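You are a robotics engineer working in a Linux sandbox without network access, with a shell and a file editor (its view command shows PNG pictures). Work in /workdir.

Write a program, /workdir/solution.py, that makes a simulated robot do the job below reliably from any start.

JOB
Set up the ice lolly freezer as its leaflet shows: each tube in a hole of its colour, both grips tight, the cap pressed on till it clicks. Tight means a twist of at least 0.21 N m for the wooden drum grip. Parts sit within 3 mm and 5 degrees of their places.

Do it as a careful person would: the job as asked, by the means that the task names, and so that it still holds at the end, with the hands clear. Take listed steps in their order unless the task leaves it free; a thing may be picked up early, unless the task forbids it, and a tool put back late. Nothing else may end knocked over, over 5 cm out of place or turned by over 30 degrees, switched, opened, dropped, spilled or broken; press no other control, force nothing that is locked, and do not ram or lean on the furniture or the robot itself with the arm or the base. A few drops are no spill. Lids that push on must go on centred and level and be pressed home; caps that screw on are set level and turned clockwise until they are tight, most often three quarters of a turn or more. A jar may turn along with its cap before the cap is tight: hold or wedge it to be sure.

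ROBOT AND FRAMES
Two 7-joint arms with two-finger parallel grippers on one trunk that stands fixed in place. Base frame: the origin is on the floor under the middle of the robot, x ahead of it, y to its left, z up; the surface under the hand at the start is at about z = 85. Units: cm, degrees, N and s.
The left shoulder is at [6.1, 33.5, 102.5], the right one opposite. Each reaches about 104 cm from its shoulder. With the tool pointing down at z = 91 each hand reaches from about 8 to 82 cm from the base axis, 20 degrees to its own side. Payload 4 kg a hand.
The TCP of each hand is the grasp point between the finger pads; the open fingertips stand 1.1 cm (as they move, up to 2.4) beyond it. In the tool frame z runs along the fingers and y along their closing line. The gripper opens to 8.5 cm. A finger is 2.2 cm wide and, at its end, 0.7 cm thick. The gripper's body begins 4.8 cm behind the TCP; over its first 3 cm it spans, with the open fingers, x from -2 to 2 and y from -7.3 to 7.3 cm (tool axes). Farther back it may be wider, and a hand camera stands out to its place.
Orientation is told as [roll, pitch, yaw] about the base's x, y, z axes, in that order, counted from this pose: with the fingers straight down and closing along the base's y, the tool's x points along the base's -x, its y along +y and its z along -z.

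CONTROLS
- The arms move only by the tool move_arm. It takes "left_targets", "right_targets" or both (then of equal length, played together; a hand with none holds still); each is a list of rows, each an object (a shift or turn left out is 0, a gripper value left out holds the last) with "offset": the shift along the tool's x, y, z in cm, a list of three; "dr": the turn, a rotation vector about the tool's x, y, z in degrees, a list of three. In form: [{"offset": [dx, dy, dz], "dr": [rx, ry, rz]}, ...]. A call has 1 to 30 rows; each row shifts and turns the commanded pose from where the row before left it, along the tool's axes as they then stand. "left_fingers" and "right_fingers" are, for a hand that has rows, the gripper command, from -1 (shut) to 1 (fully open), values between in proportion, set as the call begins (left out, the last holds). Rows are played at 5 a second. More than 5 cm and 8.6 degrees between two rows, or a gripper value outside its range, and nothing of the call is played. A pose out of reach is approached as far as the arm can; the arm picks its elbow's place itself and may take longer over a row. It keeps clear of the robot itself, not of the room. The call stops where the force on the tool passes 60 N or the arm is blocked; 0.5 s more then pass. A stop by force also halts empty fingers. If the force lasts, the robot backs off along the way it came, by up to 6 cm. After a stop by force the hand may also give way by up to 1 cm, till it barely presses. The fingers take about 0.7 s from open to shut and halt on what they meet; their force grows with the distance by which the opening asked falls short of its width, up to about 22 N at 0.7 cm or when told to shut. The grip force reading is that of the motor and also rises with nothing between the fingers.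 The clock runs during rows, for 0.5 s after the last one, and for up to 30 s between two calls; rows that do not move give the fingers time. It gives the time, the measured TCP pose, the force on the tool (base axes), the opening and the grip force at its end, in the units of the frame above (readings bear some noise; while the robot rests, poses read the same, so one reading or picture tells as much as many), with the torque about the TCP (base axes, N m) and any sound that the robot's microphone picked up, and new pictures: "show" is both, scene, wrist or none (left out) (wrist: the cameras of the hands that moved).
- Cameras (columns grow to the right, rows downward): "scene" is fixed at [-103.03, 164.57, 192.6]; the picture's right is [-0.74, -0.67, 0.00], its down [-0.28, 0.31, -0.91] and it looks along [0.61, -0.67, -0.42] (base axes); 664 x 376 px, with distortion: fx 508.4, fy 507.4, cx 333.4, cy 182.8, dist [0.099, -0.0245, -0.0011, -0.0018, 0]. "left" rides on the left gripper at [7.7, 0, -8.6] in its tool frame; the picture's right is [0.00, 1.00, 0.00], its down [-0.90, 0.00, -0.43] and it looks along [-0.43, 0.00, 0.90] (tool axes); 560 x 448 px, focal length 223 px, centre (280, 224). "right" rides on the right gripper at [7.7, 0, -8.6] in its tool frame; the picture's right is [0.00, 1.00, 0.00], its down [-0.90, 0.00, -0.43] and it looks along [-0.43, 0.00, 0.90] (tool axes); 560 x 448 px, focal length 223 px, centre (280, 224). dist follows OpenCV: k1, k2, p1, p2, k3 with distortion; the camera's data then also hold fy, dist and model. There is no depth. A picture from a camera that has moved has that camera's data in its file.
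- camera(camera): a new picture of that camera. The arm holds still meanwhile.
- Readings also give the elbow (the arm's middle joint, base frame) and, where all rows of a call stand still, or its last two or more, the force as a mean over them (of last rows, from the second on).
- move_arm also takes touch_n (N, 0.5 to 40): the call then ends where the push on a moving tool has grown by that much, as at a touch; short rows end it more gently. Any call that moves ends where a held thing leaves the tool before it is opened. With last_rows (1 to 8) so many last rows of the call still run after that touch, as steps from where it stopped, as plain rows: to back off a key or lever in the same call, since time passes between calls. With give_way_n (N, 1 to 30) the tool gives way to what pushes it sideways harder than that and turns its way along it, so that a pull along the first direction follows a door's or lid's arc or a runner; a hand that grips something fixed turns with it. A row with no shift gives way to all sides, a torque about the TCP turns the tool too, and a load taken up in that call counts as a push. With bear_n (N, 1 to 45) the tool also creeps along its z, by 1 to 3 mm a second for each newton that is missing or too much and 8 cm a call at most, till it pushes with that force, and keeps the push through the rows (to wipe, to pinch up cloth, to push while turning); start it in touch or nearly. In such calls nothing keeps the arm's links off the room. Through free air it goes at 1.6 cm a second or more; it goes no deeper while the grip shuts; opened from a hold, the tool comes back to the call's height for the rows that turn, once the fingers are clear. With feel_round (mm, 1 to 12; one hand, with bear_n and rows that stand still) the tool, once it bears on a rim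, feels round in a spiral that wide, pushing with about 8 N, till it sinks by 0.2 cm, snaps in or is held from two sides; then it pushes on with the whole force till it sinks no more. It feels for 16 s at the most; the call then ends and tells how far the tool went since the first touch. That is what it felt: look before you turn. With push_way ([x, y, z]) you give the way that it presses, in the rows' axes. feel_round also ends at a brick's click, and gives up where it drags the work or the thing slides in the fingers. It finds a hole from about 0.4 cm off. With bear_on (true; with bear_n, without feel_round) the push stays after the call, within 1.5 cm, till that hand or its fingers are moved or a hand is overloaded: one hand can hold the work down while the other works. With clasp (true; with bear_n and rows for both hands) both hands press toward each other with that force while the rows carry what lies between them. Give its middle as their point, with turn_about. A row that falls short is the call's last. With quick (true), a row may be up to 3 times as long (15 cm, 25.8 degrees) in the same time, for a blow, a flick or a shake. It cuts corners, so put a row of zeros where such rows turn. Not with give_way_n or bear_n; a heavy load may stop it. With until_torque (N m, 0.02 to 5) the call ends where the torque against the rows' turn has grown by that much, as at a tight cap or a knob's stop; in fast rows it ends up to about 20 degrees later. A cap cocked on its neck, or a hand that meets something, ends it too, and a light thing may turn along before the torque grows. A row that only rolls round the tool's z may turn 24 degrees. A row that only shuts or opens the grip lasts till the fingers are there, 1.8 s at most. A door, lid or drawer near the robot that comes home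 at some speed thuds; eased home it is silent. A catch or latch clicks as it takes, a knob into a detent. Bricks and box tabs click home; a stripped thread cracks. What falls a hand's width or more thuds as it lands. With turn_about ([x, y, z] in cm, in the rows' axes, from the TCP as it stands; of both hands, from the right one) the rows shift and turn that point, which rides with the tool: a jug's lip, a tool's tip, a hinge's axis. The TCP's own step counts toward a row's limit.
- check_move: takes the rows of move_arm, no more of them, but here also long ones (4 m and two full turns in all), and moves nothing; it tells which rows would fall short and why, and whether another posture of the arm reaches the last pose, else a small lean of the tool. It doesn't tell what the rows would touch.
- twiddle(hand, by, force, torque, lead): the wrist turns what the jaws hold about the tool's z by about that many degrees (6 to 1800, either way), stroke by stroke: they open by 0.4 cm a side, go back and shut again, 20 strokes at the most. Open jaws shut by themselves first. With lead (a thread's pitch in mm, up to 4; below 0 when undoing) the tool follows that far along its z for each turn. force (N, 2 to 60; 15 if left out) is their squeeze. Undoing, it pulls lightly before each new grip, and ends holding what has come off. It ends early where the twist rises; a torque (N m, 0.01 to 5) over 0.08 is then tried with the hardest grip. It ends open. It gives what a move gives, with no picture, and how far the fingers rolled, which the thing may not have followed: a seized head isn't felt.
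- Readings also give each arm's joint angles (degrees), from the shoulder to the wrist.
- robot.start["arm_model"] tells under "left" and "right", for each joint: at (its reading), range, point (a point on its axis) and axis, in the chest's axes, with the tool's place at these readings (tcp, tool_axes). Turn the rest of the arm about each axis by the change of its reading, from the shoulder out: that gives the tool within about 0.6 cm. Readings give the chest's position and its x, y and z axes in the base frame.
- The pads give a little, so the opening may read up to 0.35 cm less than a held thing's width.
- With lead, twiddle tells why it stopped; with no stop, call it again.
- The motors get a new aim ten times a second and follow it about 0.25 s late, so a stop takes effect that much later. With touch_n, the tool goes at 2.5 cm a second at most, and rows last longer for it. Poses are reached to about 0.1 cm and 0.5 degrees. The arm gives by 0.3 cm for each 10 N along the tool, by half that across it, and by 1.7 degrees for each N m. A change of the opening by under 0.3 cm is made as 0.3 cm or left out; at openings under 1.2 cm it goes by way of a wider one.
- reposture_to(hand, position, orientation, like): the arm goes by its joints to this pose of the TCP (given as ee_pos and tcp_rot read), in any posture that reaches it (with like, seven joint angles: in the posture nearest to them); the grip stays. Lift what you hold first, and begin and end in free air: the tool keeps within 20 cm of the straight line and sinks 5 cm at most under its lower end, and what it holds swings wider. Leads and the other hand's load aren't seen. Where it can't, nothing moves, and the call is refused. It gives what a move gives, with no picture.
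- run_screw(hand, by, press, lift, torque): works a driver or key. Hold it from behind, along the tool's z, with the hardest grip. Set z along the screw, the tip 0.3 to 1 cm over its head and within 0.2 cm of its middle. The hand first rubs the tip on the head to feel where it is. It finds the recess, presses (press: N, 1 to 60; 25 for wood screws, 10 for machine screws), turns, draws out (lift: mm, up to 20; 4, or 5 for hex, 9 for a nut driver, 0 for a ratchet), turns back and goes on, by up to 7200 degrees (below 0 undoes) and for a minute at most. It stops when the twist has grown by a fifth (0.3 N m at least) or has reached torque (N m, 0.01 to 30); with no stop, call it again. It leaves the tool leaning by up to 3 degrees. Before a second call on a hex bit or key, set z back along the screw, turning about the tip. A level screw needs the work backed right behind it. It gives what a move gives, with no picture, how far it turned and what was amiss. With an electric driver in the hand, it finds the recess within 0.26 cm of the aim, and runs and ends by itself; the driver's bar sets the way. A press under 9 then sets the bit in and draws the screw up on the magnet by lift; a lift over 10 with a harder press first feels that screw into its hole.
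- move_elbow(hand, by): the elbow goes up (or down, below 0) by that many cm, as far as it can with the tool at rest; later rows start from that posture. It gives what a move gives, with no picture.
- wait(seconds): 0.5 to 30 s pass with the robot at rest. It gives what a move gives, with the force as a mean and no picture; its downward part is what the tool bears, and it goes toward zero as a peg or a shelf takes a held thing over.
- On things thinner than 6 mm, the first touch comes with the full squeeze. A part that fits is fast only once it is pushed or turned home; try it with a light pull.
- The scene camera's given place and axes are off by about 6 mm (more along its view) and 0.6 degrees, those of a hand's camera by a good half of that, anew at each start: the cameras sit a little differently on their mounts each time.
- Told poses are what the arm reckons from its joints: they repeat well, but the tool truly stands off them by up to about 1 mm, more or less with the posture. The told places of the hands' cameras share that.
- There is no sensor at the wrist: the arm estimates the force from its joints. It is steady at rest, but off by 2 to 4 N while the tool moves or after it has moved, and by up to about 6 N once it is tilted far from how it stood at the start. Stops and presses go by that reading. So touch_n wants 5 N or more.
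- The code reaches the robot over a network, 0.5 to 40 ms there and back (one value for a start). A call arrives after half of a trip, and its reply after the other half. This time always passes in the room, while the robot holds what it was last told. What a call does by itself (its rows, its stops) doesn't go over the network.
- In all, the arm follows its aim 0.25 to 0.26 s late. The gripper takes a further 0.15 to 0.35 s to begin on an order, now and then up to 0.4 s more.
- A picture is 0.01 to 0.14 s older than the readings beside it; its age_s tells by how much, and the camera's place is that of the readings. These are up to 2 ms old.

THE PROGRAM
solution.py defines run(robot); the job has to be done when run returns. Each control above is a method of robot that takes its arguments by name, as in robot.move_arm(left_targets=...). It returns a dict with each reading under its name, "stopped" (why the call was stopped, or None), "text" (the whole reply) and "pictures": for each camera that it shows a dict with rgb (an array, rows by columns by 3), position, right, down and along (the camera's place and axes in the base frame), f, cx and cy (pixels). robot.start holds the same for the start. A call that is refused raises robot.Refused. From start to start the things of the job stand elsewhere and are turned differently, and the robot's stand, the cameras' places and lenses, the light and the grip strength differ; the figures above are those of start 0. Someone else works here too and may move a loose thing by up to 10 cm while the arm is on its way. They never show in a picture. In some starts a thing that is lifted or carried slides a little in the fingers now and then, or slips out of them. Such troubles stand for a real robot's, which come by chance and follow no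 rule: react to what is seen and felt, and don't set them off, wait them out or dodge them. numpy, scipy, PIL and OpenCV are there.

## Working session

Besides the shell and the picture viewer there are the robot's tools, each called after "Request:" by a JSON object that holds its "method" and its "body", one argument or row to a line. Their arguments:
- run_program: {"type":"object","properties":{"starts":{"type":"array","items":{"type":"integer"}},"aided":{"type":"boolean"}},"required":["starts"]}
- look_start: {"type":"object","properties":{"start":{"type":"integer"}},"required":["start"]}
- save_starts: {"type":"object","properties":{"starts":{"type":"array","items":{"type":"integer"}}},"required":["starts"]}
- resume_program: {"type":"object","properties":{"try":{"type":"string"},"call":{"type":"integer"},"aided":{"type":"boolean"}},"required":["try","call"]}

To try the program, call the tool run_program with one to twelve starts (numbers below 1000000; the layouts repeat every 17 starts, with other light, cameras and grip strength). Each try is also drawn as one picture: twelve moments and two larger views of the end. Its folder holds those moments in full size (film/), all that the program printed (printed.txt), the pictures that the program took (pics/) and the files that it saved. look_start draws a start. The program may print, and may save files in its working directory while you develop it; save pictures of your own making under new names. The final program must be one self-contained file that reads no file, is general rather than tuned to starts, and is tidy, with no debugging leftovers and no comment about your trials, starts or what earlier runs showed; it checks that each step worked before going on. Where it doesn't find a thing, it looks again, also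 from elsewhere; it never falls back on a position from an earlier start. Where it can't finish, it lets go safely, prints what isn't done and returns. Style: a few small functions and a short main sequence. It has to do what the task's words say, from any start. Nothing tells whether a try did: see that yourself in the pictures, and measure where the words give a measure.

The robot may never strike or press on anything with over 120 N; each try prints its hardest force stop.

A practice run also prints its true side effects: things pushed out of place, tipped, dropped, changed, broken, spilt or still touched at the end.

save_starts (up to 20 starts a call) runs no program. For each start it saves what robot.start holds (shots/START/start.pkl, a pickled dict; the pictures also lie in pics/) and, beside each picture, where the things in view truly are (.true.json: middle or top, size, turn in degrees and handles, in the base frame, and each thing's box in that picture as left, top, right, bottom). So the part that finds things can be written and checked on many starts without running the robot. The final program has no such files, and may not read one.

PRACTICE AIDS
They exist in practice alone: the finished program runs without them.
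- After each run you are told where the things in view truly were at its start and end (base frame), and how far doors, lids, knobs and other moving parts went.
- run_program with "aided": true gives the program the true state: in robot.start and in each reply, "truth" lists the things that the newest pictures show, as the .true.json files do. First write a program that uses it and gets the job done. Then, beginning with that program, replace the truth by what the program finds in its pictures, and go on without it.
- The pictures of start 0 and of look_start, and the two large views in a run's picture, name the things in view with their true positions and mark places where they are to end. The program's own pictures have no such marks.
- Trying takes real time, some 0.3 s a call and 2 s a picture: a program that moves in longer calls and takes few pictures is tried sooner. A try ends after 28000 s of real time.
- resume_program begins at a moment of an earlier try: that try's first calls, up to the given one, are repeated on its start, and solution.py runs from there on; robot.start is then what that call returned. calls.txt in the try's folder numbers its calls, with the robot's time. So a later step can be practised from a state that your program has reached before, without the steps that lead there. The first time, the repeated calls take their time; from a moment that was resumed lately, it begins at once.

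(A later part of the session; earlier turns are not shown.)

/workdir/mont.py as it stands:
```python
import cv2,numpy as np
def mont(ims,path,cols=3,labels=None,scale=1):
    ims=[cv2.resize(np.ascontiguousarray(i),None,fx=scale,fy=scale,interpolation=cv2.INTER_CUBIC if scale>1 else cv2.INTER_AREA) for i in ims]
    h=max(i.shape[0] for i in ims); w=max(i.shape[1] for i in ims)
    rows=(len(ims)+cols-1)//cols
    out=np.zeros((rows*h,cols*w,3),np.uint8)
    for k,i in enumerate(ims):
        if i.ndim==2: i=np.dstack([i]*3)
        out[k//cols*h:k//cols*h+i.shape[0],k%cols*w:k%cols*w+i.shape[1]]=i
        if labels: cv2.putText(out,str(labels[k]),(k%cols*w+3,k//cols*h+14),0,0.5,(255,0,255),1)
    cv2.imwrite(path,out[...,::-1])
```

Request:
{"method": "run_program", "body": {
  "starts": [17,18,19,20,21,22],
  "aided": true
}}

```text
start 17: the program crashed; ended at 11 s after 4 calls; force stops 0; side effects: none; picture: runs/012_start17/film.png
truly, at the start (base frame, cm): ice lolly drum middle [34.9, 18.0, 92.9], turned -90.0 degrees; tube plate middle [40.5, 46.0, 86.9], turned -90.0 degrees; red lolly tube middle [23.0, -2.5, 91.3], turned -90.0 degrees; green lolly tube middle [28.0, -2.5, 91.3], turned -90.0 degrees; orange lolly tube middle [33.0, -2.5, 91.3], turned -90.0 degrees; orange lolly tube middle [45.0, -13.3, 91.3], turned -94.0 degrees; green lolly tube middle [25.9, -23.2, 90.5], turned -41.0 degrees; red lolly tube middle [38.0, -4.2, 91.3], turned -137.0 degrees; red lolly tube middle [42.0, -20.3, 91.3], turned -124.0 degrees; green lolly tube middle [23.0, -12.5, 91.3], turned 73.0 degrees; orange lolly tube middle [33.0, -12.5, 91.3], turned -90.0 degrees; orange lolly tube middle [35.2, -27.5, 86.3], turned 179.0 degrees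; green lolly tube middle [28.0, -17.5, 91.3], turned -90.0 degrees; red lolly tube middle [23.0, -17.5, 91.3], turned -90.0 degrees; salt basket middle [24.7, 55.9, 89.6], turned -176.0 degrees; yellow stick cup middle [49.2, -18.9, 91.3], turned 37.0 degrees
truly, at the end (base frame, cm): ice lolly drum middle [34.9, 18.0, 92.9], turned -90.0 degrees; tube plate middle [40.5, 46.0, 86.9], turned -90.0 degrees; red lolly tube middle [23.0, -2.5, 91.3], turned -90.0 degrees; green lolly tube middle [28.0, -2.5, 91.3], turned -90.0 degrees; orange lolly tube middle [33.0, -2.5, 91.3], turned -90.0 degrees; orange lolly tube middle [45.0, -13.3, 91.3], turned -94.0 degrees; green lolly tube middle [25.9, -23.2, 90.5], turned -41.0 degrees; red lolly tube middle [38.0, -4.2, 91.3], turned -137.0 degrees; red lolly tube middle [42.0, -20.3, 91.3], turned -124.0 degrees; green lolly tube middle [23.0, -12.5, 91.3], turned 73.0 degrees; orange lolly tube middle [33.0, -12.5, 91.3], turned -90.0 degrees; orange lolly tube middle [35.2, -27.5, 86.3], turned 179.0 degrees; green lolly tube middle [28.0, -17.5, 91.3], turned -90.0 degrees; red lolly tube middle [23.0, -17.5, 91.3], turned -90.0 degrees; salt basket middle [24.7, 55.9, 89.6], turned -176.0 degrees; yellow stick cup middle [49.2, -18.9, 91.3], turned 37.0 degrees
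Traceback (most recent call last):
  File "solution.py", line 110, in run
    pics[f'R{k}']=look(Rr,D+[dx,dy,0],38)
                  ~~~~^^^^^^^^^^^^^^^^^^^
  File "solution.py", line 101, in look
    A.take(A.r.reposture_to(hand=A.side,position=p.tolist(),orientation=rpy(R).tolist(),like=A.like(p,R)))
           ~~~~~~~~~~~~~~~~^^^^^^^^^^^^^^^^^^^^^^^^^^^^^^^^^^^^^^^^^^^^^^^^^^^^^^^^^^^^^^^^^^^^^^^^^^^^^^
Refused: it found no way there; nothing moved

start 18: the program ran to its end; ended at 77 s after 45 calls; force stops 0; side effects: none; picture: runs/012_start18/film.png
truly, at the start (base frame, cm): ice lolly drum middle [38.3, 20.5, 92.9], turned 14.0 degrees; tube plate middle [40.3, 50.5, 86.9], turned -89.0 degrees; red lolly tube middle [23.4, 1.8, 91.3], turned -89.0 degrees; green lolly tube middle [28.4, 1.9, 91.3], turned -89.0 degrees; orange lolly tube middle [33.4, 2.0, 91.3], turned -89.0 degrees; orange lolly tube middle [33.5, -3.0, 91.3], turned -89.0 degrees; green lolly tube middle [28.5, -3.1, 91.3], turned -89.0 degrees; red lolly tube middle [49.5, -10.4, 91.3], turned 75.0 degrees; red lolly tube middle [23.6, -8.2, 91.3], turned -89.0 degrees; green lolly tube middle [28.6, -8.1, 91.3], turned -89.0 degrees; orange lolly tube middle [26.9, -23.1, 86.3], turned -10.0 degrees; orange lolly tube middle [33.6, -13.0, 91.3], turned -89.0 degrees; green lolly tube middle [49.6, -15.7, 91.3], turned 168.0 degrees; red lolly tube middle [23.6, -13.2, 91.3], turned -89.0 degrees; salt basket middle [21.4, 67.8, 87.2], turned -6.0 degrees; yellow stick cup middle [41.6, -12.4, 91.3], turned -89.0 degrees
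truly, at the end (base frame, cm): ice lolly drum middle [38.3, 20.5, 92.9], turned 14.0 degrees; tube plate middle [40.3, 50.5, 86.9], turned -89.0 degrees; red lolly tube middle [23.4, 1.8, 91.3], turned -89.0 degrees; green lolly tube middle [28.4, 1.9, 91.3], turned -89.0 degrees; orange lolly tube middle [33.4, 2.0, 91.3], turned -89.0 degrees; orange lolly tube middle [33.5, -3.0, 91.3], turned -89.0 degrees; green lolly tube middle [28.5, -3.1, 91.3], turned -89.0 degrees; red lolly tube middle [49.5, -10.4, 91.3], turned 75.0 degrees; red lolly tube middle [23.6, -8.2, 91.3], turned -89.0 degrees; green lolly tube middle [28.6, -8.1, 91.3], turned -89.0 degrees; orange lolly tube middle [26.9, -23.1, 86.3], turned -10.0 degrees; orange lolly tube middle [33.6, -13.0, 91.3], turned -89.0 degrees; green lolly tube middle [49.6, -15.7, 91.3], turned 168.0 degrees; red lolly tube middle [23.6, -13.2, 91.3], turned -89.0 degrees; salt basket middle [21.4, 67.8, 87.2], turned -6.0 degrees; yellow stick cup middle [41.6, -12.4, 91.3], turned -89.0 degrees

start 19: the program ran to its end; ended at 78 s after 45 calls; force stops 0; side effects: none; picture: runs/012_start19/film.png
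truly, at the start (base frame, cm): ice lolly drum middle [34.9, 13.0, 92.9], turned -90.0 degrees; tube plate middle [41.8, 47.0, 86.9], turned 96.0 degrees; red lolly tube middle [23.0, -7.5, 91.3], turned -90.0 degrees; green lolly tube middle [28.0, -7.5, 91.3], turned -90.0 degrees; orange lolly tube middle [38.7, -7.7, 91.3], turned 58.0 degrees; orange lolly tube middle [37.0, -16.6, 91.3], turned 127.0 degrees; green lolly tube middle [16.8, -30.6, 86.1], turned -57.0 degrees; red lolly tube middle [23.0, -12.5, 91.3], turned -90.0 degrees; red lolly tube middle [23.0, -17.5, 91.3], turned -90.0 degrees; green lolly tube middle [28.0, -17.5, 91.3], turned -90.0 degrees; orange lolly tube middle [50.9, -18.7, 91.3], turned -90.0 degrees; orange lolly tube middle [37.2, -23.4, 91.3], turned -110.0 degrees; green lolly tube middle [28.9, -32.3, 86.3], turned 157.0 degrees; red lolly tube middle [23.0, -22.5, 91.3], turned -90.0 degrees; salt basket middle [23.7, 45.0, 89.6], turned -90.0 degrees; yellow stick cup middle [43.9, -24.2, 91.3], turned -9.0 degrees
truly, at the end (base frame, cm): ice lolly drum middle [34.9, 13.0, 92.9], turned -90.0 degrees; red lolly tube middle [23.0, -7.5, 91.3], turned -90.0 degrees; green lolly tube middle [28.0, -7.5, 91.3], turned -90.0 degrees; orange lolly tube middle [38.7, -7.7, 91.3], turned 58.0 degrees; orange lolly tube middle [37.0, -16.6, 91.3], turned 127.0 degrees; green lolly tube middle [16.8, -30.6, 86.1], turned -57.0 degrees; red lolly tube middle [23.0, -12.5, 91.3], turned -90.0 degrees; red lolly tube middle [23.0, -17.5, 91.3], turned -90.0 degrees; green lolly tube middle [28.0, -17.5, 91.3], turned -90.0 degrees; orange lolly tube middle [50.9, -18.7, 91.3], turned -90.0 degrees; orange lolly tube middle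 [37.2, -23.4, 91.3], turned -110.0 degrees; green lolly tube middle [28.9, -32.3, 86.3], turned 157.0 degrees; red lolly tube middle [23.0, -22.5, 91.3], turned -90.0 degrees; salt basket middle [23.7, 45.0, 89.6], turned -90.0 degrees; yellow stick cup middle [43.9, -24.2, 91.3], turned -9.0 degrees; wooden drum grip middle [49.4, 1.4, 87.2], turned -34.0 degrees

start 20: the program ran to its end; ended at 75 s after 45 calls; force stops 0; side effects: none; picture: runs/012_start20/film.png
truly, at the start (base frame, cm): ice lolly drum middle [41.0, 22.1, 92.9], turned -90.0 degrees; tube plate middle [49.6, 57.0, 86.9], turned -1.0 degrees; red lolly tube middle [29.0, 1.7, 91.3], turned -90.0 degrees; green lolly tube middle [34.0, 1.7, 91.3], turned -90.0 degrees; orange lolly tube middle [39.0, 1.7, 91.3], turned -90.0 degrees; orange lolly tube middle [39.0, -3.3, 91.3], turned -90.0 degrees; green lolly tube middle [34.0, -3.3, 91.3], turned -90.0 degrees; red lolly tube middle [29.0, -3.3, 91.3], turned -90.0 degrees; red lolly tube middle [29.0, -8.3, 91.3], turned -90.0 degrees; green lolly tube middle [34.0, -8.3, 91.3], turned -90.0 degrees; orange lolly tube middle [53.0, -8.3, 91.3], turned 16.0 degrees; orange lolly tube middle [50.8, -13.9, 91.3], turned -82.0 degrees; green lolly tube middle [34.0, -13.3, 91.3], turned -90.0 degrees; red lolly tube middle [29.0, -13.3, 91.3], turned -90.0 degrees; salt basket middle [33.3, 66.2, 87.3], turned -25.0 degrees; yellow stick cup middle [56.2, -14.2, 91.3], turned -80.0 degrees
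truly, at the end (base frame, cm): ice lolly drum middle [41.0, 22.1, 92.9], turned -90.0 degrees; tube plate middle [49.6, 57.0, 86.9], turned -1.0 degrees; red lolly tube middle [29.0, 1.7, 91.3], turned -90.0 degrees; green lolly tube middle [34.0, 1.7, 91.3], turned -90.0 degrees; orange lolly tube middle [39.0, 1.7, 91.3], turned -90.0 degrees; orange lolly tube middle [39.0, -3.3, 91.3], turned -90.0 degrees; green lolly tube middle [34.0, -3.3, 91.3], turned -90.0 degrees; red lolly tube middle [29.0, -3.3, 91.3], turned -90.0 degrees; red lolly tube middle [29.0, -8.3, 91.3], turned -90.0 degrees; green lolly tube middle [34.0, -8.3, 91.3], turned -90.0 degrees; orange lolly tube middle [53.0, -8.3, 91.3], turned 16.0 degrees; orange lolly tube middle [50.8, -13.9, 91.3], turned -82.0 degrees; green lolly tube middle [34.0, -13.3, 91.3], turned -90.0 degrees; red lolly tube middle [29.0, -13.3, 91.3], turned -90.0 degrees; salt basket middle [33.3, 66.2, 87.3], turned -25.0 degrees; yellow stick cup middle [56.2, -14.2, 91.3], turned -80.0 degrees

start 21: the program crashed; ended at 11 s after 4 calls; force stops 0; side effects: none; picture: runs/012_start21/film.png
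truly, at the start (base frame, cm): ice lolly drum middle [34.9, 18.0, 92.9], turned -90.0 degrees; tube plate middle [40.5, 46.0, 86.9], turned -90.0 degrees; red lolly tube middle [38.4, -20.1, 91.3], turned -170.0 degrees; green lolly tube middle [28.0, -2.5, 91.3], turned -90.0 degrees; orange lolly tube middle [33.0, -2.5, 91.3], turned -90.0 degrees; orange lolly tube middle [33.0, -7.5, 91.3], turned -90.0 degrees; green lolly tube middle [39.3, -7.6, 91.3], turned 81.0 degrees; red lolly tube middle [23.0, -7.5, 91.3], turned -90.0 degrees; red lolly tube middle [23.0, -12.5, 91.3], turned -90.0 degrees; green lolly tube middle [28.0, -12.5, 91.3], turned -90.0 degrees; orange lolly tube middle [33.0, -12.5, 91.3], turned -90.0 degrees; orange lolly tube middle [48.6, -18.1, 91.3], turned 12.0 degrees; green lolly tube middle [30.7, -26.6, 86.3], turned -137.0 degrees; red lolly tube middle [23.0, -17.5, 91.3], turned -90.0 degrees; salt basket middle [23.7, 50.0, 89.6], turned -90.0 degrees; yellow stick cup middle [38.9, -13.9, 91.3], turned -41.0 degrees
truly, at the end (base frame, cm): ice lolly drum middle [34.9, 18.0, 92.9], turned -90.0 degrees; tube plate middle [40.5, 46.0, 86.9], turned -90.0 degrees; red lolly tube middle [38.4, -20.1, 91.3], turned -170.0 degrees; green lolly tube middle [28.0, -2.5, 91.3], turned -90.0 degrees; orange lolly tube middle [33.0, -2.5, 91.3], turned -90.0 degrees; orange lolly tube middle [33.0, -7.5, 91.3], turned -90.0 degrees; green lolly tube middle [39.3, -7.6, 91.3], turned 81.0 degrees; red lolly tube middle [23.0, -7.5, 91.3], turned -90.0 degrees; red lolly tube middle [23.0, -12.5, 91.3], turned -90.0 degrees; green lolly tube middle [28.0, -12.5, 91.3], turned -90.0 degrees; orange lolly tube middle [33.0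, -12.5, 91.3], turned -90.0 degrees; orange lolly tube middle [48.6, -18.1, 91.3], turned 12.0 degrees; green lolly tube middle [30.7, -26.6, 86.3], turned -137.0 degrees; red lolly tube middle [23.0, -17.5, 91.3], turned -90.0 degrees; salt basket middle [23.7, 50.0, 89.6], turned -90.0 degrees; yellow stick cup middle [38.9, -13.9, 91.3], turned -41.0 degrees
Traceback (most recent call last):
  File "solution.py", line 110, in run
    pics[f'R{k}']=look(Rr,D+[dx,dy,0],38)
                  ~~~~^^^^^^^^^^^^^^^^^^^
  File "solution.py", line 101, in look
    A.take(A.r.reposture_to(hand=A.side,position=p.tolist(),orientation=rpy(R).tolist(),like=A.like(p,R)))
           ~~~~~~~~~~~~~~~~^^^^^^^^^^^^^^^^^^^^^^^^^^^^^^^^^^^^^^^^^^^^^^^^^^^^^^^^^^^^^^^^^^^^^^^^^^^^^^
Refused: it found no way there; nothing moved

start 22: the program crashed; ended at 11 s after 4 calls; force stops 0; side effects: none; picture: runs/012_start22/film.png
truly, at the start (base frame, cm): ice lolly drum middle [34.9, 18.0, 92.9], turned -90.0 degrees; tube plate middle [40.5, 46.0, 86.9], turned -90.0 degrees; red lolly tube middle [37.9, -2.8, 91.3], turned -22.0 degrees; green lolly tube middle [28.0, -2.5, 91.3], turned -90.0 degrees; orange lolly tube middle [48.1, -16.4, 91.3], turned 86.0 degrees; orange lolly tube middle [33.0, -7.5, 91.3], turned -90.0 degrees; green lolly tube middle [28.0, -7.5, 91.3], turned -90.0 degrees; red lolly tube middle [23.0, -7.5, 91.3], turned -90.0 degrees; red lolly tube middle [23.0, -12.5, 91.3], turned -90.0 degrees; green lolly tube middle [28.0, -12.5, 91.3], turned -90.0 degrees; orange lolly tube middle [33.0, -12.5, 91.3], turned -90.0 degrees; orange lolly tube middle [35.9, -21.4, 91.3], turned 68.0 degrees; green lolly tube middle [24.3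, -23.2, 90.5], turned 54.0 degrees; red lolly tube middle [30.1, -21.2, 91.3], turned 35.0 degrees; salt basket middle [23.7, 50.0, 89.6], turned -90.0 degrees; yellow stick cup middle [41.8, -20.0, 91.3], turned 25.0 degrees
truly, at the end (base frame, cm): ice lolly drum middle [34.9, 18.0, 92.9], turned -90.0 degrees; tube plate middle [40.5, 46.0, 86.9], turned -90.0 degrees; red lolly tube middle [37.9, -2.8, 91.3], turned -22.0 degrees; green lolly tube middle [28.0, -2.5, 91.3], turned -90.0 degrees; orange lolly tube middle [48.1, -16.4, 91.3], turned 86.0 degrees; orange lolly tube middle [33.0, -7.5, 91.3], turned -90.0 degrees; green lolly tube middle [28.0, -7.5, 91.3], turned -90.0 degrees; red lolly tube middle [23.0, -7.5, 91.3], turned -90.0 degrees; red lolly tube middle [23.0, -12.5, 91.3], turned -90.0 degrees; green lolly tube middle [28.0, -12.5, 91.3], turned -90.0 degrees; orange lolly tube middle [33.0, -12.5, 91.3], turned -90.0 degrees; orange lolly tube middle [35.9, -21.4, 91.3], turned 68.0 degrees; green lolly tube middle [24.3, -23.2, 90.5], turned 54.0 degrees; red lolly tube middle [30.1, -21.2, 91.3], turned 35.0 degrees; salt basket middle [23.7, 50.0, 89.6], turned -90.0 degrees; yellow stick cup middle [41.8, -20.0, 91.3], turned 25.0 degrees
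Traceback (most recent call last):
  File "solution.py", line 110, in run
    pics[f'R{k}']=look(Rr,D+[dx,dy,0],38)
                  ~~~~^^^^^^^^^^^^^^^^^^^
  File "solution.py", line 101, in look
    A.take(A.r.reposture_to(hand=A.side,position=p.tolist(),orientation=rpy(R).tolist(),like=A.like(p,R)))
           ~~~~~~~~~~~~~~~~^^^^^^^^^^^^^^^^^^^^^^^^^^^^^^^^^^^^^^^^^^^^^^^^^^^^^^^^^^^^^^^^^^^^^^^^^^^^^^
Refused: it found no way there; nothing moved
```

```bash
cd /workdir; ls runs
```

```text
002_start1
003_start0
004_start0
005_start0
006_start0
007_start0
008_start0
009_start0
010_start0
011_start0
012_start17
012_start18
012_start19
012_start20
012_start21
012_start22
```

```bash
cd /workdir; ls; cat base.py; echo ------; cat geo.py; echo -----; cat solution.py | tail -80
```

```text
base.py
cal0.py
cal1.py
calL0.pkl
calR0.pkl
geo.py
m1.py
m2.py
m3.py
m4.py
m5.py
mont.py
pics
runs
shots
solution.py
start0
v
import numpy as np, cv2, pickle, time
from scipy.spatial.transform import Rotation as Rot
R0=np.diag([-1.,1.,-1.])
UP=np.array([0,0,1.])
def rot(r=0,p=0,y=0): return Rot.from_euler('xyz',[r,p,y],degrees=True).as_matrix()@R0
def rpy(R): return Rot.from_matrix(R@R0).as_euler('xyz',degrees=True)
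def unit(v): return v/np.linalg.norm(v,axis=-1,keepdims=True)
def frame(z,x):
    z=unit(np.array(z,float)); y=unit(np.cross(z,x)); return np.stack([np.cross(y,z),y,z],-1)
class Arm:
    def __init__(s,robot,side):
        s.r=robot; s.side=side; s.sign=1 if side=='left' else -1; s.take(robot.start); s.tp,s.tR=s.p,s.R
        s.S=np.array([6.1,33.5*s.sign,102.5])
    def take(s,rep):
        s.rep=rep; s.p=np.array(rep[s.side+'_ee_pos'],float); s.R=rot(*rep[s.side+'_tcp_rot']); s.q=rep[s.side+'_joint angles']; s.cp,s.cR=s.p,s.R
    def bend(s,p,z):
        v=p-31*z-s.S; D=np.linalg.norm(v); n=unit(np.cross(UP,v)); up=np.cross(v/D,n)
        c=np.clip((42.1**2+D*D-31.4**2)/(2*42.1*D),-1,1)
        f=unit(v-42.1*(c*v/D+np.sqrt(1-c*c)*up))
        return unit(np.cross(f,z)),D,np.degrees(np.arccos(f@z))
    def roll(s,p,R):
        m=s.bend(p,R[:,2])[0]
        return np.degrees(np.arctan2(np.cross(-m,R[:,1])@R[:,2],-m@R[:,1]))
    def make(s,p,z,roll):
        y=Rot.from_rotvec(z*np.radians(roll)).apply(-s.bend(p,z)[0])
        return np.stack([np.cross(y,z),y,z],-1)
    def path(s,p,R):
        r0=s.roll(s.cp,s.cR); r0+=360*round((s.sign*s.q[6]-r0)/360); r1=s.roll(p,R)
        for n in range(1,200):
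            t=np.linspace(0,1,n+1)
            ps=s.cp+np.outer(t,p-s.cp); zs=unit(s.cR[:,2]+np.outer(t,R[:,2]-s.cR[:,2]))
            Rs=[s.make(a,b,r0+(r1-r0)*k) for a,b,k in zip(ps,zs,t)]
            rows=s.torows(ps,Rs)
            if max(np.linalg.norm(r['offset']) for r in rows)<4.5 and max(np.linalg.norm(r['dr']) for r in rows)<8.3: return rows
    def torows(s,ps,Rs):
        return [{'offset':(Rs[i].T@(ps[i+1]-ps[i])).tolist(),'dr':Rot.from_matrix(Rs[i].T@Rs[i+1]).as_rotvec(degrees=True).tolist()} for i in range(len(ps)-1)]
    def rows(s,p,R,step=4.5,turn=8):
        rv=Rot.from_matrix(s.cR.T@R).as_rotvec()
        n=int(max(1,np.ceil(np.linalg.norm(p-s.cp)/step),np.ceil(np.degrees(np.linalg.norm(rv))/turn)))
        t=np.linspace(0,1,n+1)
        return s.torows(s.cp+np.outer(t,p-s.cp),[s.cR@Rot.from_rotvec(rv*k).as_matrix() for k in t])
    def play(s,rows,fingers=None,**kw):
        if fingers is not None: kw[s.side+'_fingers']=fingers
        for i in range(0,len(rows),30):
            rep=s.r.move_arm(**{s.side+'_targets':rows[i:i+30]},**kw); s.take(rep)
            if rep['stopped']: break
        return rep
    def say(s,tag,p=None,R=None):
        rep=s.rep
        e='' if p is None else f'err {(s.p-p).round(2)} {Rot.from_matrix(s.R@R.T).as_rotvec(degrees=True).round(1)}'
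        print(f"{rep['time']:.1f}",s.side,tag,s.p,e,'F',rep[s.side+'_contact_force'],'w',rep[s.side+'_gripper_width'],rep[s.side+'_finger_force'],'q',np.round(s.q).astype(int),rep['stopped'] or '',rep.get('sound',''))
    def go(s,p=None,R=None,step=4.5,turn=8,quiet=False,still=0,**kw):
        p=s.tp if p is None else np.array(p,float); R=s.tR if R is None else R
        rep=s.play(s.rows(p,R,step,turn)+[{}]*still,**kw)
        s.cp,s.cR=s.p,s.R; s.tp,s.tR=p,R
        if not quiet: s.say('go',p,R)
        return rep
    def fly(s,p,R,quiet=False,still=2,**kw):
        p=np.array(p,float)
        rep=s.play(s.path(p,R)+[{}]*still,**kw)
        s.cp,s.cR=s.p,s.R; s.tp,s.tR=p,R
        if not quiet: s.say('fly',p,R)
        return rep
    def like(s,p,R):
        z=R[:,2]; v=p-31*z-s.S; D=np.linalg.norm(v); n=unit(np.cross(UP,v)); up=np.cross(v/D,n)
        c=np.clip((42.1**2+D*D-31.4**2)/(2*42.1*D),-1,1); u=c*v/D+np.sqrt(1-c*c)*up
        f=unit(v-42.1*u); m=unit(np.cross(f,z))
        ang=lambda a,b,ax: np.degrees(np.arctan2(np.cross(a,b)@ax,a@b))
        return [float(x) for x in (-s.sign*np.degrees(np.arctan2(v[1],v[0])),ang(UP,u,n),0,ang(u,f,n),s.sign*ang(n,m,f),ang(f,z,m),s.sign*ang(-m,R[:,1],z))]
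    def jump(s,p,R):
        p=np.array(p,float); q=s.like(p,R)
        s.take(s.r.reposture_to(hand=s.side,position=p.tolist(),orientation=rpy(R).tolist(),like=q)); s.tp,s.tR=p,R
        s.say(f'jump {np.round(q).astype(int)}',p,R)
    def elbow(s):
        s.take(s.r.move_elbow(hand=s.side,by=20)); s.say('elbow',s.tp,s.tR)
    def grip(s,w):
        s.play([{}],fingers=float(np.clip(w/4.25-1,-1,1))); s.say(f'grip {w}')
    def pic(s):
        P=s.r.camera(camera=s.side)['pictures'][s.side]; P['p']=s.p; P['R']=s.R; P['w']=s.rep[s.side+'_gripper_width']; P['q']=s.q
        return P
MOUNT=np.array([7.7,0,-8.6]); TILT=np.radians(25.5)
def view(target,dist,yaw,tilt=0):
    """tool pose, camera nadir ray (tool z through camera) aimed at target"""
    R=Rot.from_euler('z',yaw,degrees=True).as_matrix()@rot(0,tilt,0)
    d=R@unit(np.array([-0.1,0,1]))
    return np.array(target)-dist*d-R@MOUNT,R

def brief(rep):
    print('   ',' | '.join(l for l in rep['text'].split('\n') if not any(k in l for k in ('elbow','chest','joint angles','ee_pos','tcp_rot','contact_force','gripper_width','finger_force'))))
------
import numpy as np, cv2, pickle
from mont import mont
def proj(pic,X):
    d=np.asarray(X,float)-pic['position']
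    z=d@pic['along']
    return np.stack([pic['cx']+pic['f']*(d@pic['right'])/z,pic['cy']+pic['f']*(d@pic['down'])/z],-1)
def ray(pic,u,v):
    return pic['along']+np.multiply.outer((np.asarray(u)-pic['cx'])/pic['f'],pic['right'])+np.multiply.outer((np.asarray(v)-pic['cy'])/pic['f'],pic['down'])
def hit(pic,u,v,z):
    r=ray(pic,u,v); return pic['position']+r*((z-pic['position'][2])/r[...,2])[...,None]
def ortho(pic,c,z,half,res,grid=True):
    g=np.arange(-half,half+1e-6,res)
    X,Y=np.meshgrid(c[0]+g,c[1]+g,indexing='ij')
    uv=proj(pic,np.stack([X,Y,np.full_like(X,z)],-1)).astype(np.float32)
    im=cv2.remap(pic['rgb'],uv[...,0],uv[...,1],cv2.INTER_CUBIC)
    if grid:
        for k in range(-int(half),int(half)+1):
            i=int(round((k+half)/res))
            if i<len(g):
                im[i,::4]=(255,0,255) if k==0 else (0,0,255); im[::4,i]=(255,0,255) if k==0 else (0,0,255)
    return im
def tri(obs):
    A=np.zeros((3,3));b=np.zeros(3)
    for pic,u,v in obs:
        r=ray(pic,u,v); r/=np.linalg.norm(r); M=np.eye(3)-np.outer(r,r); A+=M; b+=M@pic['position']
    return np.linalg.solve(A,b)
def plane(pic,o,ea,eb,ra,rb,res,grid=1):
    a=np.arange(ra[0],ra[1]+1e-6,res); b=np.arange(rb[0],rb[1]+1e-6,res)
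    A,B=np.meshgrid(a,b,indexing='ij')
    uv=proj(pic,np.asarray(o)+A[...,None]*ea+B[...,None]*eb).astype(np.float32)
    im=cv2.remap(pic['rgb'],uv[...,0],uv[...,1],cv2.INTER_CUBIC)
    if grid:
        for k in range(int(np.ceil(ra[0])),int(ra[1])+1):
            if k%grid==0:
                i=min(int(round((k-ra[0])/res)),len(a)-1); im[i,::4]=(255,0,255) if k%5==0 else (0,120,255)
        for k in range(int(np.ceil(rb[0])),int(rb[1])+1):
            if k%grid==0:
                i=min(int(round((k-rb[0])/res)),len(b)-1); im[::4,i]=(255,0,255) if k%5==0 else (0,120,255)
    return im
from scipy.spatial.transform import Rotation as Rot
from scipy.optimize import least_squares
def fix(pic,c):
    A=np.stack([pic['right'],pic['down'],pic['along']],-1)
    B=A@Rot.from_rotvec(c[3:6]).as_matrix()
    return dict(pic,position=pic['position']+A@c[:3],right=B[:,0],down=B[:,1],along=B[:,2])
def edges(pic,X,T,k):
    uv=proj(pic,X); t=proj(pic,X+0.01*T)-uv; t/=np.linalg.norm(t,axis=1)[:,None]
    n=np.stack([t[:,1],-t[:,0]],-1)
    s=np.arange(-k-1,k+1.01,0.25); q=uv[:,None]+s[None,:,None]*n[:,None]
    v=cv2.remap(pic['rgb'].astype(np.float32),q[...,0].astype(np.float32),q[...,1].astype(np.float32),cv2.INTER_CUBIC)
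    g=np.linalg.norm(v[:,:-6]-v[:,6:],axis=2); i=g.argmax(1); ok=(g.max(1)>15)&(i>0)&(i<g.shape[1]-1)&(uv[:,1]>3)&(uv[:,0]>3)&(uv[:,0]<556)&(uv[:,1]<255)
    w=np.clip(g-0.7*g.max(1)[:,None],0,None)*(abs(np.arange(g.shape[1])-i[:,None])<6); off=(w*s[3:-3]).sum(1)/(w.sum(1)+1e-9)
    return uv+off[:,None]*n,n,ok
def circle(V,x0,free=(0,1,2,3),ks=(3,2,1.5,1.5),arc=(0,360)):
    t=np.radians(np.linspace(*arc,72)); N=np.stack([np.cos(t),np.sin(t),0*t],-1); T=np.cross([0,0,1],N)
    x=np.array(x0,float); free=list(free)
    for k in ks:
        E=[edges(p,x[:3]+x[3]*N,T,k) for p in V]
        def res(d):
            y=x.copy(); y[free]=d
            return np.concatenate([((proj(p,y[:3]+y[3]*N)-e)*n).sum(1)[ok] for p,(e,n,ok) in zip(V,E)])
        r=least_squares(res,x[free],loss='cauchy',f_scale=0.3); x[free]=r.x
    return x.round(3),np.median(abs(r.fun)).round(2),len(r.fun)
def unit(v): return v/np.linalg.norm(v,axis=-1,keepdims=True)
def outline(prof,c,a,cam,step=0.25):
    """occluding contour of a solid of revolution: points, surface normals"""
    prof=np.array(prof,float); d=np.diff(prof,axis=0); ang=np.unwrap(np.arctan2(d[:,0],-d[:,1]))
    S=[]
    for i in range(len(d)):
        n=int(np.ceil(np.linalg.norm(d[i])/step))
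        for t in (np.arange(n)+.5)/n: S.append([*(prof[i]+t*d[i]),ang[i]])
        if i+1<len(d) and ang[i+1]<ang[i]:
            for b in np.arange(ang[i]-0.015,ang[i+1],-0.03): S.append([*prof[i+1],b])
    s,r,b=np.array(S).T; ns,nr=np.cos(b),np.sin(b)
    v=cam-c; cs=v@a; e1=v-cs*a; rho=np.linalg.norm(e1); e1/=rho; e2=np.cross(a,e1)
    co=(r+ns*(s-cs)/np.where(abs(nr)<1e-6,1e-6,nr))/rho; ok=abs(co)<1
    s,r,ns,nr,co=[np.tile(x[ok],2) for x in (s,r,ns,nr,co)]
    si=np.sqrt(1-co**2)*np.repeat([1,-1],ok.sum()); e=np.outer(co,e1)+np.outer(si,e2)
    return c+np.outer(s,a)+r[:,None]*e, np.outer(ns,a)+nr[:,None]*e, s, r
def fit_rev(V,prof,c,a,free,ks=(4,3,2,1.5),srange=(-1,99),draw=None):
    c=np.array(c,float);a=unit(np.array(a,float))
    for k in ks:
        rows=[];rhs=[];b1=unit(np.cross(a,[0.01,0.02,1]) if abs(a[2])<.9 else np.cross(a,[0,1,0]));b2=np.cross(a,b1);L=prof[-1][0]/2
        for p in V:
            X,N,s,r=outline(prof,c,a,p['position']); m=(s>=srange[0])&(s<=srange[1]); X,N,s=X[m],N[m],s[m]
            T=unit(np.cross(N,X-p['position'])); e,n,ok=edges(p,X,T,k)
            uv=proj(p,X); J=np.stack([((proj(p,X+0.01*d)-uv)*n).sum(1)*100 for d in [*np.eye(3),np.outer(s-L,b1),np.outer(s-L,b2)]],1)
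            rows.append(J[ok][:,free]); rhs.append(((e-uv)*n).sum(1)[ok])
        A=np.vstack(rows);b=np.concatenate(rhs); r=least_squares(lambda x:A@x-b,np.zeros(len(free)),loss='cauchy',f_scale=0.4)
        d=np.zeros(5); d[free]=r.x; mid=c+L*a+d[:3]; a=unit(a+d[3]*b1+d[4]*b2); c=mid-L*a
    return c,a,np.median(abs(r.fun))
def show(p,prof,c,a,z=5,half=45):
    X=outline(prof,c,a,p['position'])[0]; uv=proj(p,X); m=proj(p,c+a*prof[-1][0]/2).round()
    M=np.array([[z,0,z*(half-m[0])],[0,z,z*(half-m[1])]])
    im=cv2.warpAffine(p['rgb'],M,(2*half*z,)*2,flags=cv2.INTER_CUBIC)
    for q in uv@M[:,:2].T+M[:,2]: cv2.circle(im,tuple(q.round().astype(int).tolist()),1,(0,255,255),-1)
    return im
GRIP=[(0,0),(0,1.15),(1.25,1.15),(2.5,1.31),(4,1.4),(6.9,1.4),(7.4,1.28),(7.78,1.0),(7.95,0.6),(7.95,0)]
-----
        n=int(max(1,np.ceil(np.linalg.norm(p-s.cp)/step),np.ceil(np.degrees(np.linalg.norm(rv))/turn)))
        t=np.linspace(0,1,n+1)
        return s.torows(s.cp+np.outer(t,p-s.cp),[s.cR@Rot.from_rotvec(rv*k).as_matrix() for k in t])
    def play(s,rows,fingers=None,**kw):
        if fingers is not None: kw[s.side+'_fingers']=fingers
        for i in range(0,len(rows),30):
            rep=s.r.move_arm(**{s.side+'_targets':rows[i:i+30]},**kw); s.take(rep)
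            if rep['stopped']: break
        return rep
    def say(s,tag,p=None,R=None):
        rep=s.rep
        e='' if p is None else f'err {(s.p-p).round(2)} {Rot.from_matrix(s.R@R.T).as_rotvec(degrees=True).round(1)}'
        print(f"{rep['time']:.1f}",s.side,tag,s.p,e,'F',rep[s.side+'_contact_force'],'w',rep[s.side+'_gripper_width'],rep[s.side+'_finger_force'],'q',np.round(s.q).astype(int),rep['stopped'] or '',rep.get('sound',''))
    def go(s,p=None,R=None,step=4.5,turn=8,quiet=False,still=0,**kw):
        p=s.tp if p is None else np.array(p,float); R=s.tR if R is None else R
        rep=s.play(s.rows(p,R,step,turn)+[{}]*still,**kw)
        s.cp,s.cR=s.p,s.R; s.tp,s.tR=p,R
        if not quiet: s.say('go',p,R)
        return rep
    def fly(s,p,R,quiet=False,still=2,**kw):
        p=np.array(p,float)
        rep=s.play(s.path(p,R)+[{}]*still,**kw)
        s.cp,s.cR=s.p,s.R; s.tp,s.tR=p,R
        if not quiet: s.say('fly',p,R)
        return rep
    def like(s,p,R):
        z=R[:,2]; v=p-31*z-s.S; D=np.linalg.norm(v); n=unit(np.cross(UP,v)); up=np.cross(v/D,n)
        c=np.clip((42.1**2+D*D-31.4**2)/(2*42.1*D),-1,1); u=c*v/D+np.sqrt(1-c*c)*up
        f=unit(v-42.1*u); m=unit(np.cross(f,z))
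        ang=lambda a,b,ax: np.degrees(np.arctan2(np.cross(a,b)@ax,a@b))
        return [float(x) for x in (-s.sign*np.degrees(np.arctan2(v[1],v[0])),ang(UP,u,n),0,ang(u,f,n),s.sign*ang(n,m,f),ang(f,z,m),s.sign*ang(-m,R[:,1],z))]
    def jump(s,p,R):
        p=np.array(p,float); q=s.like(p,R)
        s.take(s.r.reposture_to(hand=s.side,position=p.tolist(),orientation=rpy(R).tolist(),like=q)); s.tp,s.tR=p,R
        s.say(f'jump {np.round(q).astype(int)}',p,R)
    def elbow(s):
        s.take(s.r.move_elbow(hand=s.side,by=20)); s.say('elbow',s.tp,s.tR)
    def grip(s,w):
        s.play([{}],fingers=float(np.clip(w/4.25-1,-1,1))); s.say(f'grip {w}')
    def pic(s):
        P=s.r.camera(camera=s.side)['pictures'][s.side]; P['p']=s.p; P['R']=s.R; P['w']=s.rep[s.side+'_gripper_width']; P['q']=s.q
        return P
MOUNT=np.array([7.7,0,-8.6]); TILT=np.radians(25.5)
def view(target,dist,yaw,tilt=0):
    """tool pose, camera nadir ray (tool z through camera) aimed at target"""
    R=Rot.from_euler('z',yaw,degrees=True).as_matrix()@rot(0,tilt,0)
    d=R@unit(np.array([-0.1,0,1]))
    return np.array(target)-dist*d-R@MOUNT,R

def brief(rep):
    print('   ',' | '.join(l for l in rep['text'].split('\n') if not any(k in l for k in ('elbow','chest','joint angles','ee_pos','tcp_rot','contact_force','gripper_width','finger_force'))))
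def reachable(A,p,R):
    D=np.linalg.norm(p-31*R[:,2]-A.S); q=A.like(p,R)
    return 27<D<71.5 and 12<q[5]<112 and abs(q[6])<160 and abs(q[4])<150
def look(A,target,dist,yaw=180,lean=None):
    target=np.array(target,float); out=unit((target-A.S)*[1,1,0])
    for t in (0,10,20,30,40,50):
        d=unit(-UP+np.tan(np.radians(t))*out+(0 if lean is None else np.array(lean)))
        R=frame(d,-np.array([np.cos(np.radians(yaw)),np.sin(np.radians(yaw)),0]))
        p=target-dist*d-R@MOUNT
        if reachable(A,p,R): break
    else: return None
    A.take(A.r.reposture_to(hand=A.side,position=p.tolist(),orientation=rpy(R).tolist(),like=A.like(p,R)))
    A.take(A.r.wait(seconds=0.5))
    return A.pic()
def run(robot):
    L=Arm(robot,'left'); Rr=Arm(robot,'right')
    T={t['name']:np.array(t['centre']) for t in robot.start['truth']}
    D=T['ice lolly drum']*[1,1,0]+[0.6,0,85.8]; P=T['tube plate']
    pics={'startL':robot.start['pictures']['left'],'startR':robot.start['pictures']['right']}
    for k,(dx,dy) in enumerate([(14,-24),(12,-12),(-6,-22),(-6,-40),(12,-40)]):
        pics[f'R{k}']=look(Rr,D+[dx,dy,0],38)
    for k,(dx,dy) in enumerate([(2,0),(12,18),(-8,18),(-8,38),(8,42)]):
        pics[f'L{k}']=look(L,D+[dx,dy,0],38)
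    for k,(yaw,lean) in enumerate([(90,[0.3,0,0]),(180,[0,0.3,0]),(270,[0,-0.3,0])]):
        pics[f'C{k}']=look(L,P,29,yaw,lean)
    yaw=np.radians([t['yaw'] for t in robot.start['truth'] if t['name']=='ice lolly drum'][0])
    for k in (0,1):
        pics[f'S{k}']=look(L,D+[0,0,14]+(2*k-1)*13*np.array([np.cos(yaw),np.sin(yaw),0]),15)
    pickle.dump((pics,robot.start['truth']),open('survey.pkl','wb'))
```

```bash
cd /workdir; cat mont.py; cat cal1.py; ls runs
```

```text
import cv2,numpy as np
def mont(ims,path,cols=3,labels=None,scale=1):
    ims=[cv2.resize(np.ascontiguousarray(i),None,fx=scale,fy=scale,interpolation=cv2.INTER_CUBIC if scale>1 else cv2.INTER_AREA) for i in ims]
    h=max(i.shape[0] for i in ims); w=max(i.shape[1] for i in ims)
    rows=(len(ims)+cols-1)//cols
    out=np.zeros((rows*h,cols*w,3),np.uint8)
    for k,i in enumerate(ims):
        if i.ndim==2: i=np.dstack([i]*3)
        out[k//cols*h:k//cols*h+i.shape[0],k%cols*w:k%cols*w+i.shape[1]]=i
        if labels: cv2.putText(out,str(labels[k]),(k%cols*w+3,k//cols*h+14),0,0.5,(255,0,255),1)
    cv2.imwrite(path,out[...,::-1])
from geo import *
from scipy.spatial.transform import Rotation as Rot
from scipy.optimize import least_squares
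from scipy.ndimage import map_coordinates
P=pickle.load(open('runs/007_start0/geo.pkl','rb'))
V=[P[f'cal{k}'] for k in range(6)]
def fix(pic,c):
    A=np.stack([pic['right'],pic['down'],pic['along']],-1)
    B=A@Rot.from_rotvec(c[3:6]).as_matrix()
    return dict(pic,position=pic['position']+A@c[:3],right=B[:,0],down=B[:,1],along=B[:,2])
def model(x):
    cx,cy,cz,yaw,Rh,Rr=x[:6]
    a=yaw+np.radians(15+30*np.arange(12)); t=np.radians(np.arange(40,321,20))
    ang=a[:,None]+t
    n=np.stack([np.cos(ang),np.sin(ang),0*ang],-1)
    c=np.array([cx,cy,cz])+Rh*np.stack([np.cos(a),np.sin(a),0*a],-1)
    return (c[:,None]+Rr*n).reshape(-1,3),n.reshape(-1,3)
def edges(pic,X,N,k):
    uv=proj(pic,X); T=np.cross(N,[0,0,1]); t=proj(pic,X+0.01*T)-uv; t/=np.linalg.norm(t,axis=1)[:,None]
    n=np.stack([t[:,1],-t[:,0]],-1); n*=np.sign(((proj(pic,X+0.01*N)-uv)*n).sum(1))[:,None]
    s=np.arange(-k-1,k+1.01,0.25); q=uv[:,None]+s[None,:,None]*n[:,None]
    im=pic['rgb'].astype(np.float32); ch=im.max(2)-im.min(2)
    v=cv2.remap(ch,q[...,0].astype(np.float32),q[...,1].astype(np.float32),cv2.INTER_CUBIC)
    g=v[:,:-8]-v[:,8:]; i=g.argmax(1); ok=(g.max(1)>15)&(i>0)&(i<g.shape[1]-1)
    w=np.clip(g-0.6*g.max(1)[:,None],0,None); off=(w*s[4:-4]).sum(1)/(w.sum(1)+1e-9)
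    return uv+off[:,None]*n,n,ok
x=np.array([35.6,18,98.6,-np.pi/2,7.3,1.75,0,0,0,0,0,0.])
for k in [5,3,2,2]:
    E=[edges(fix(p,x[6:]),*model(x),k) for p in V]
    def res(x):
        X,_=model(x)
        return np.concatenate([((proj(fix(p,x[6:]),X)-e)*n).sum(1)[ok] for p,(e,n,ok) in zip(V,E)])
    r=least_squares(res,x,loss='cauchy',f_scale=0.4); x=r.x
    print(x[:3].round(3),np.degrees(x[3]).round(2),x[4:6].round(3),x[6:9].round(3),np.degrees(x[9:]).round(2),np.median(abs(r.fun)).round(3),len(r.fun))
for p,(e,n,ok) in zip(V,E):
    f=lambda d:((proj(fix(p,x[6:]),model(np.r_[x[:4]+d,x[4:6]])[0])-e)*n).sum(1)[ok]
    r=least_squares(f,np.zeros(4),loss='cauchy',f_scale=0.4); print(r.x.round(3),np.median(abs(r.fun)).round(3))
pickle.dump(x[6:],open('calR0.pkl','wb'))
002_start1
003_start0
004_start0
005_start0
006_start0
007_start0
008_start0
009_start0
010_start0
011_start0
012_start17
012_start18
012_start19
012_start20
012_start21
012_start22
```

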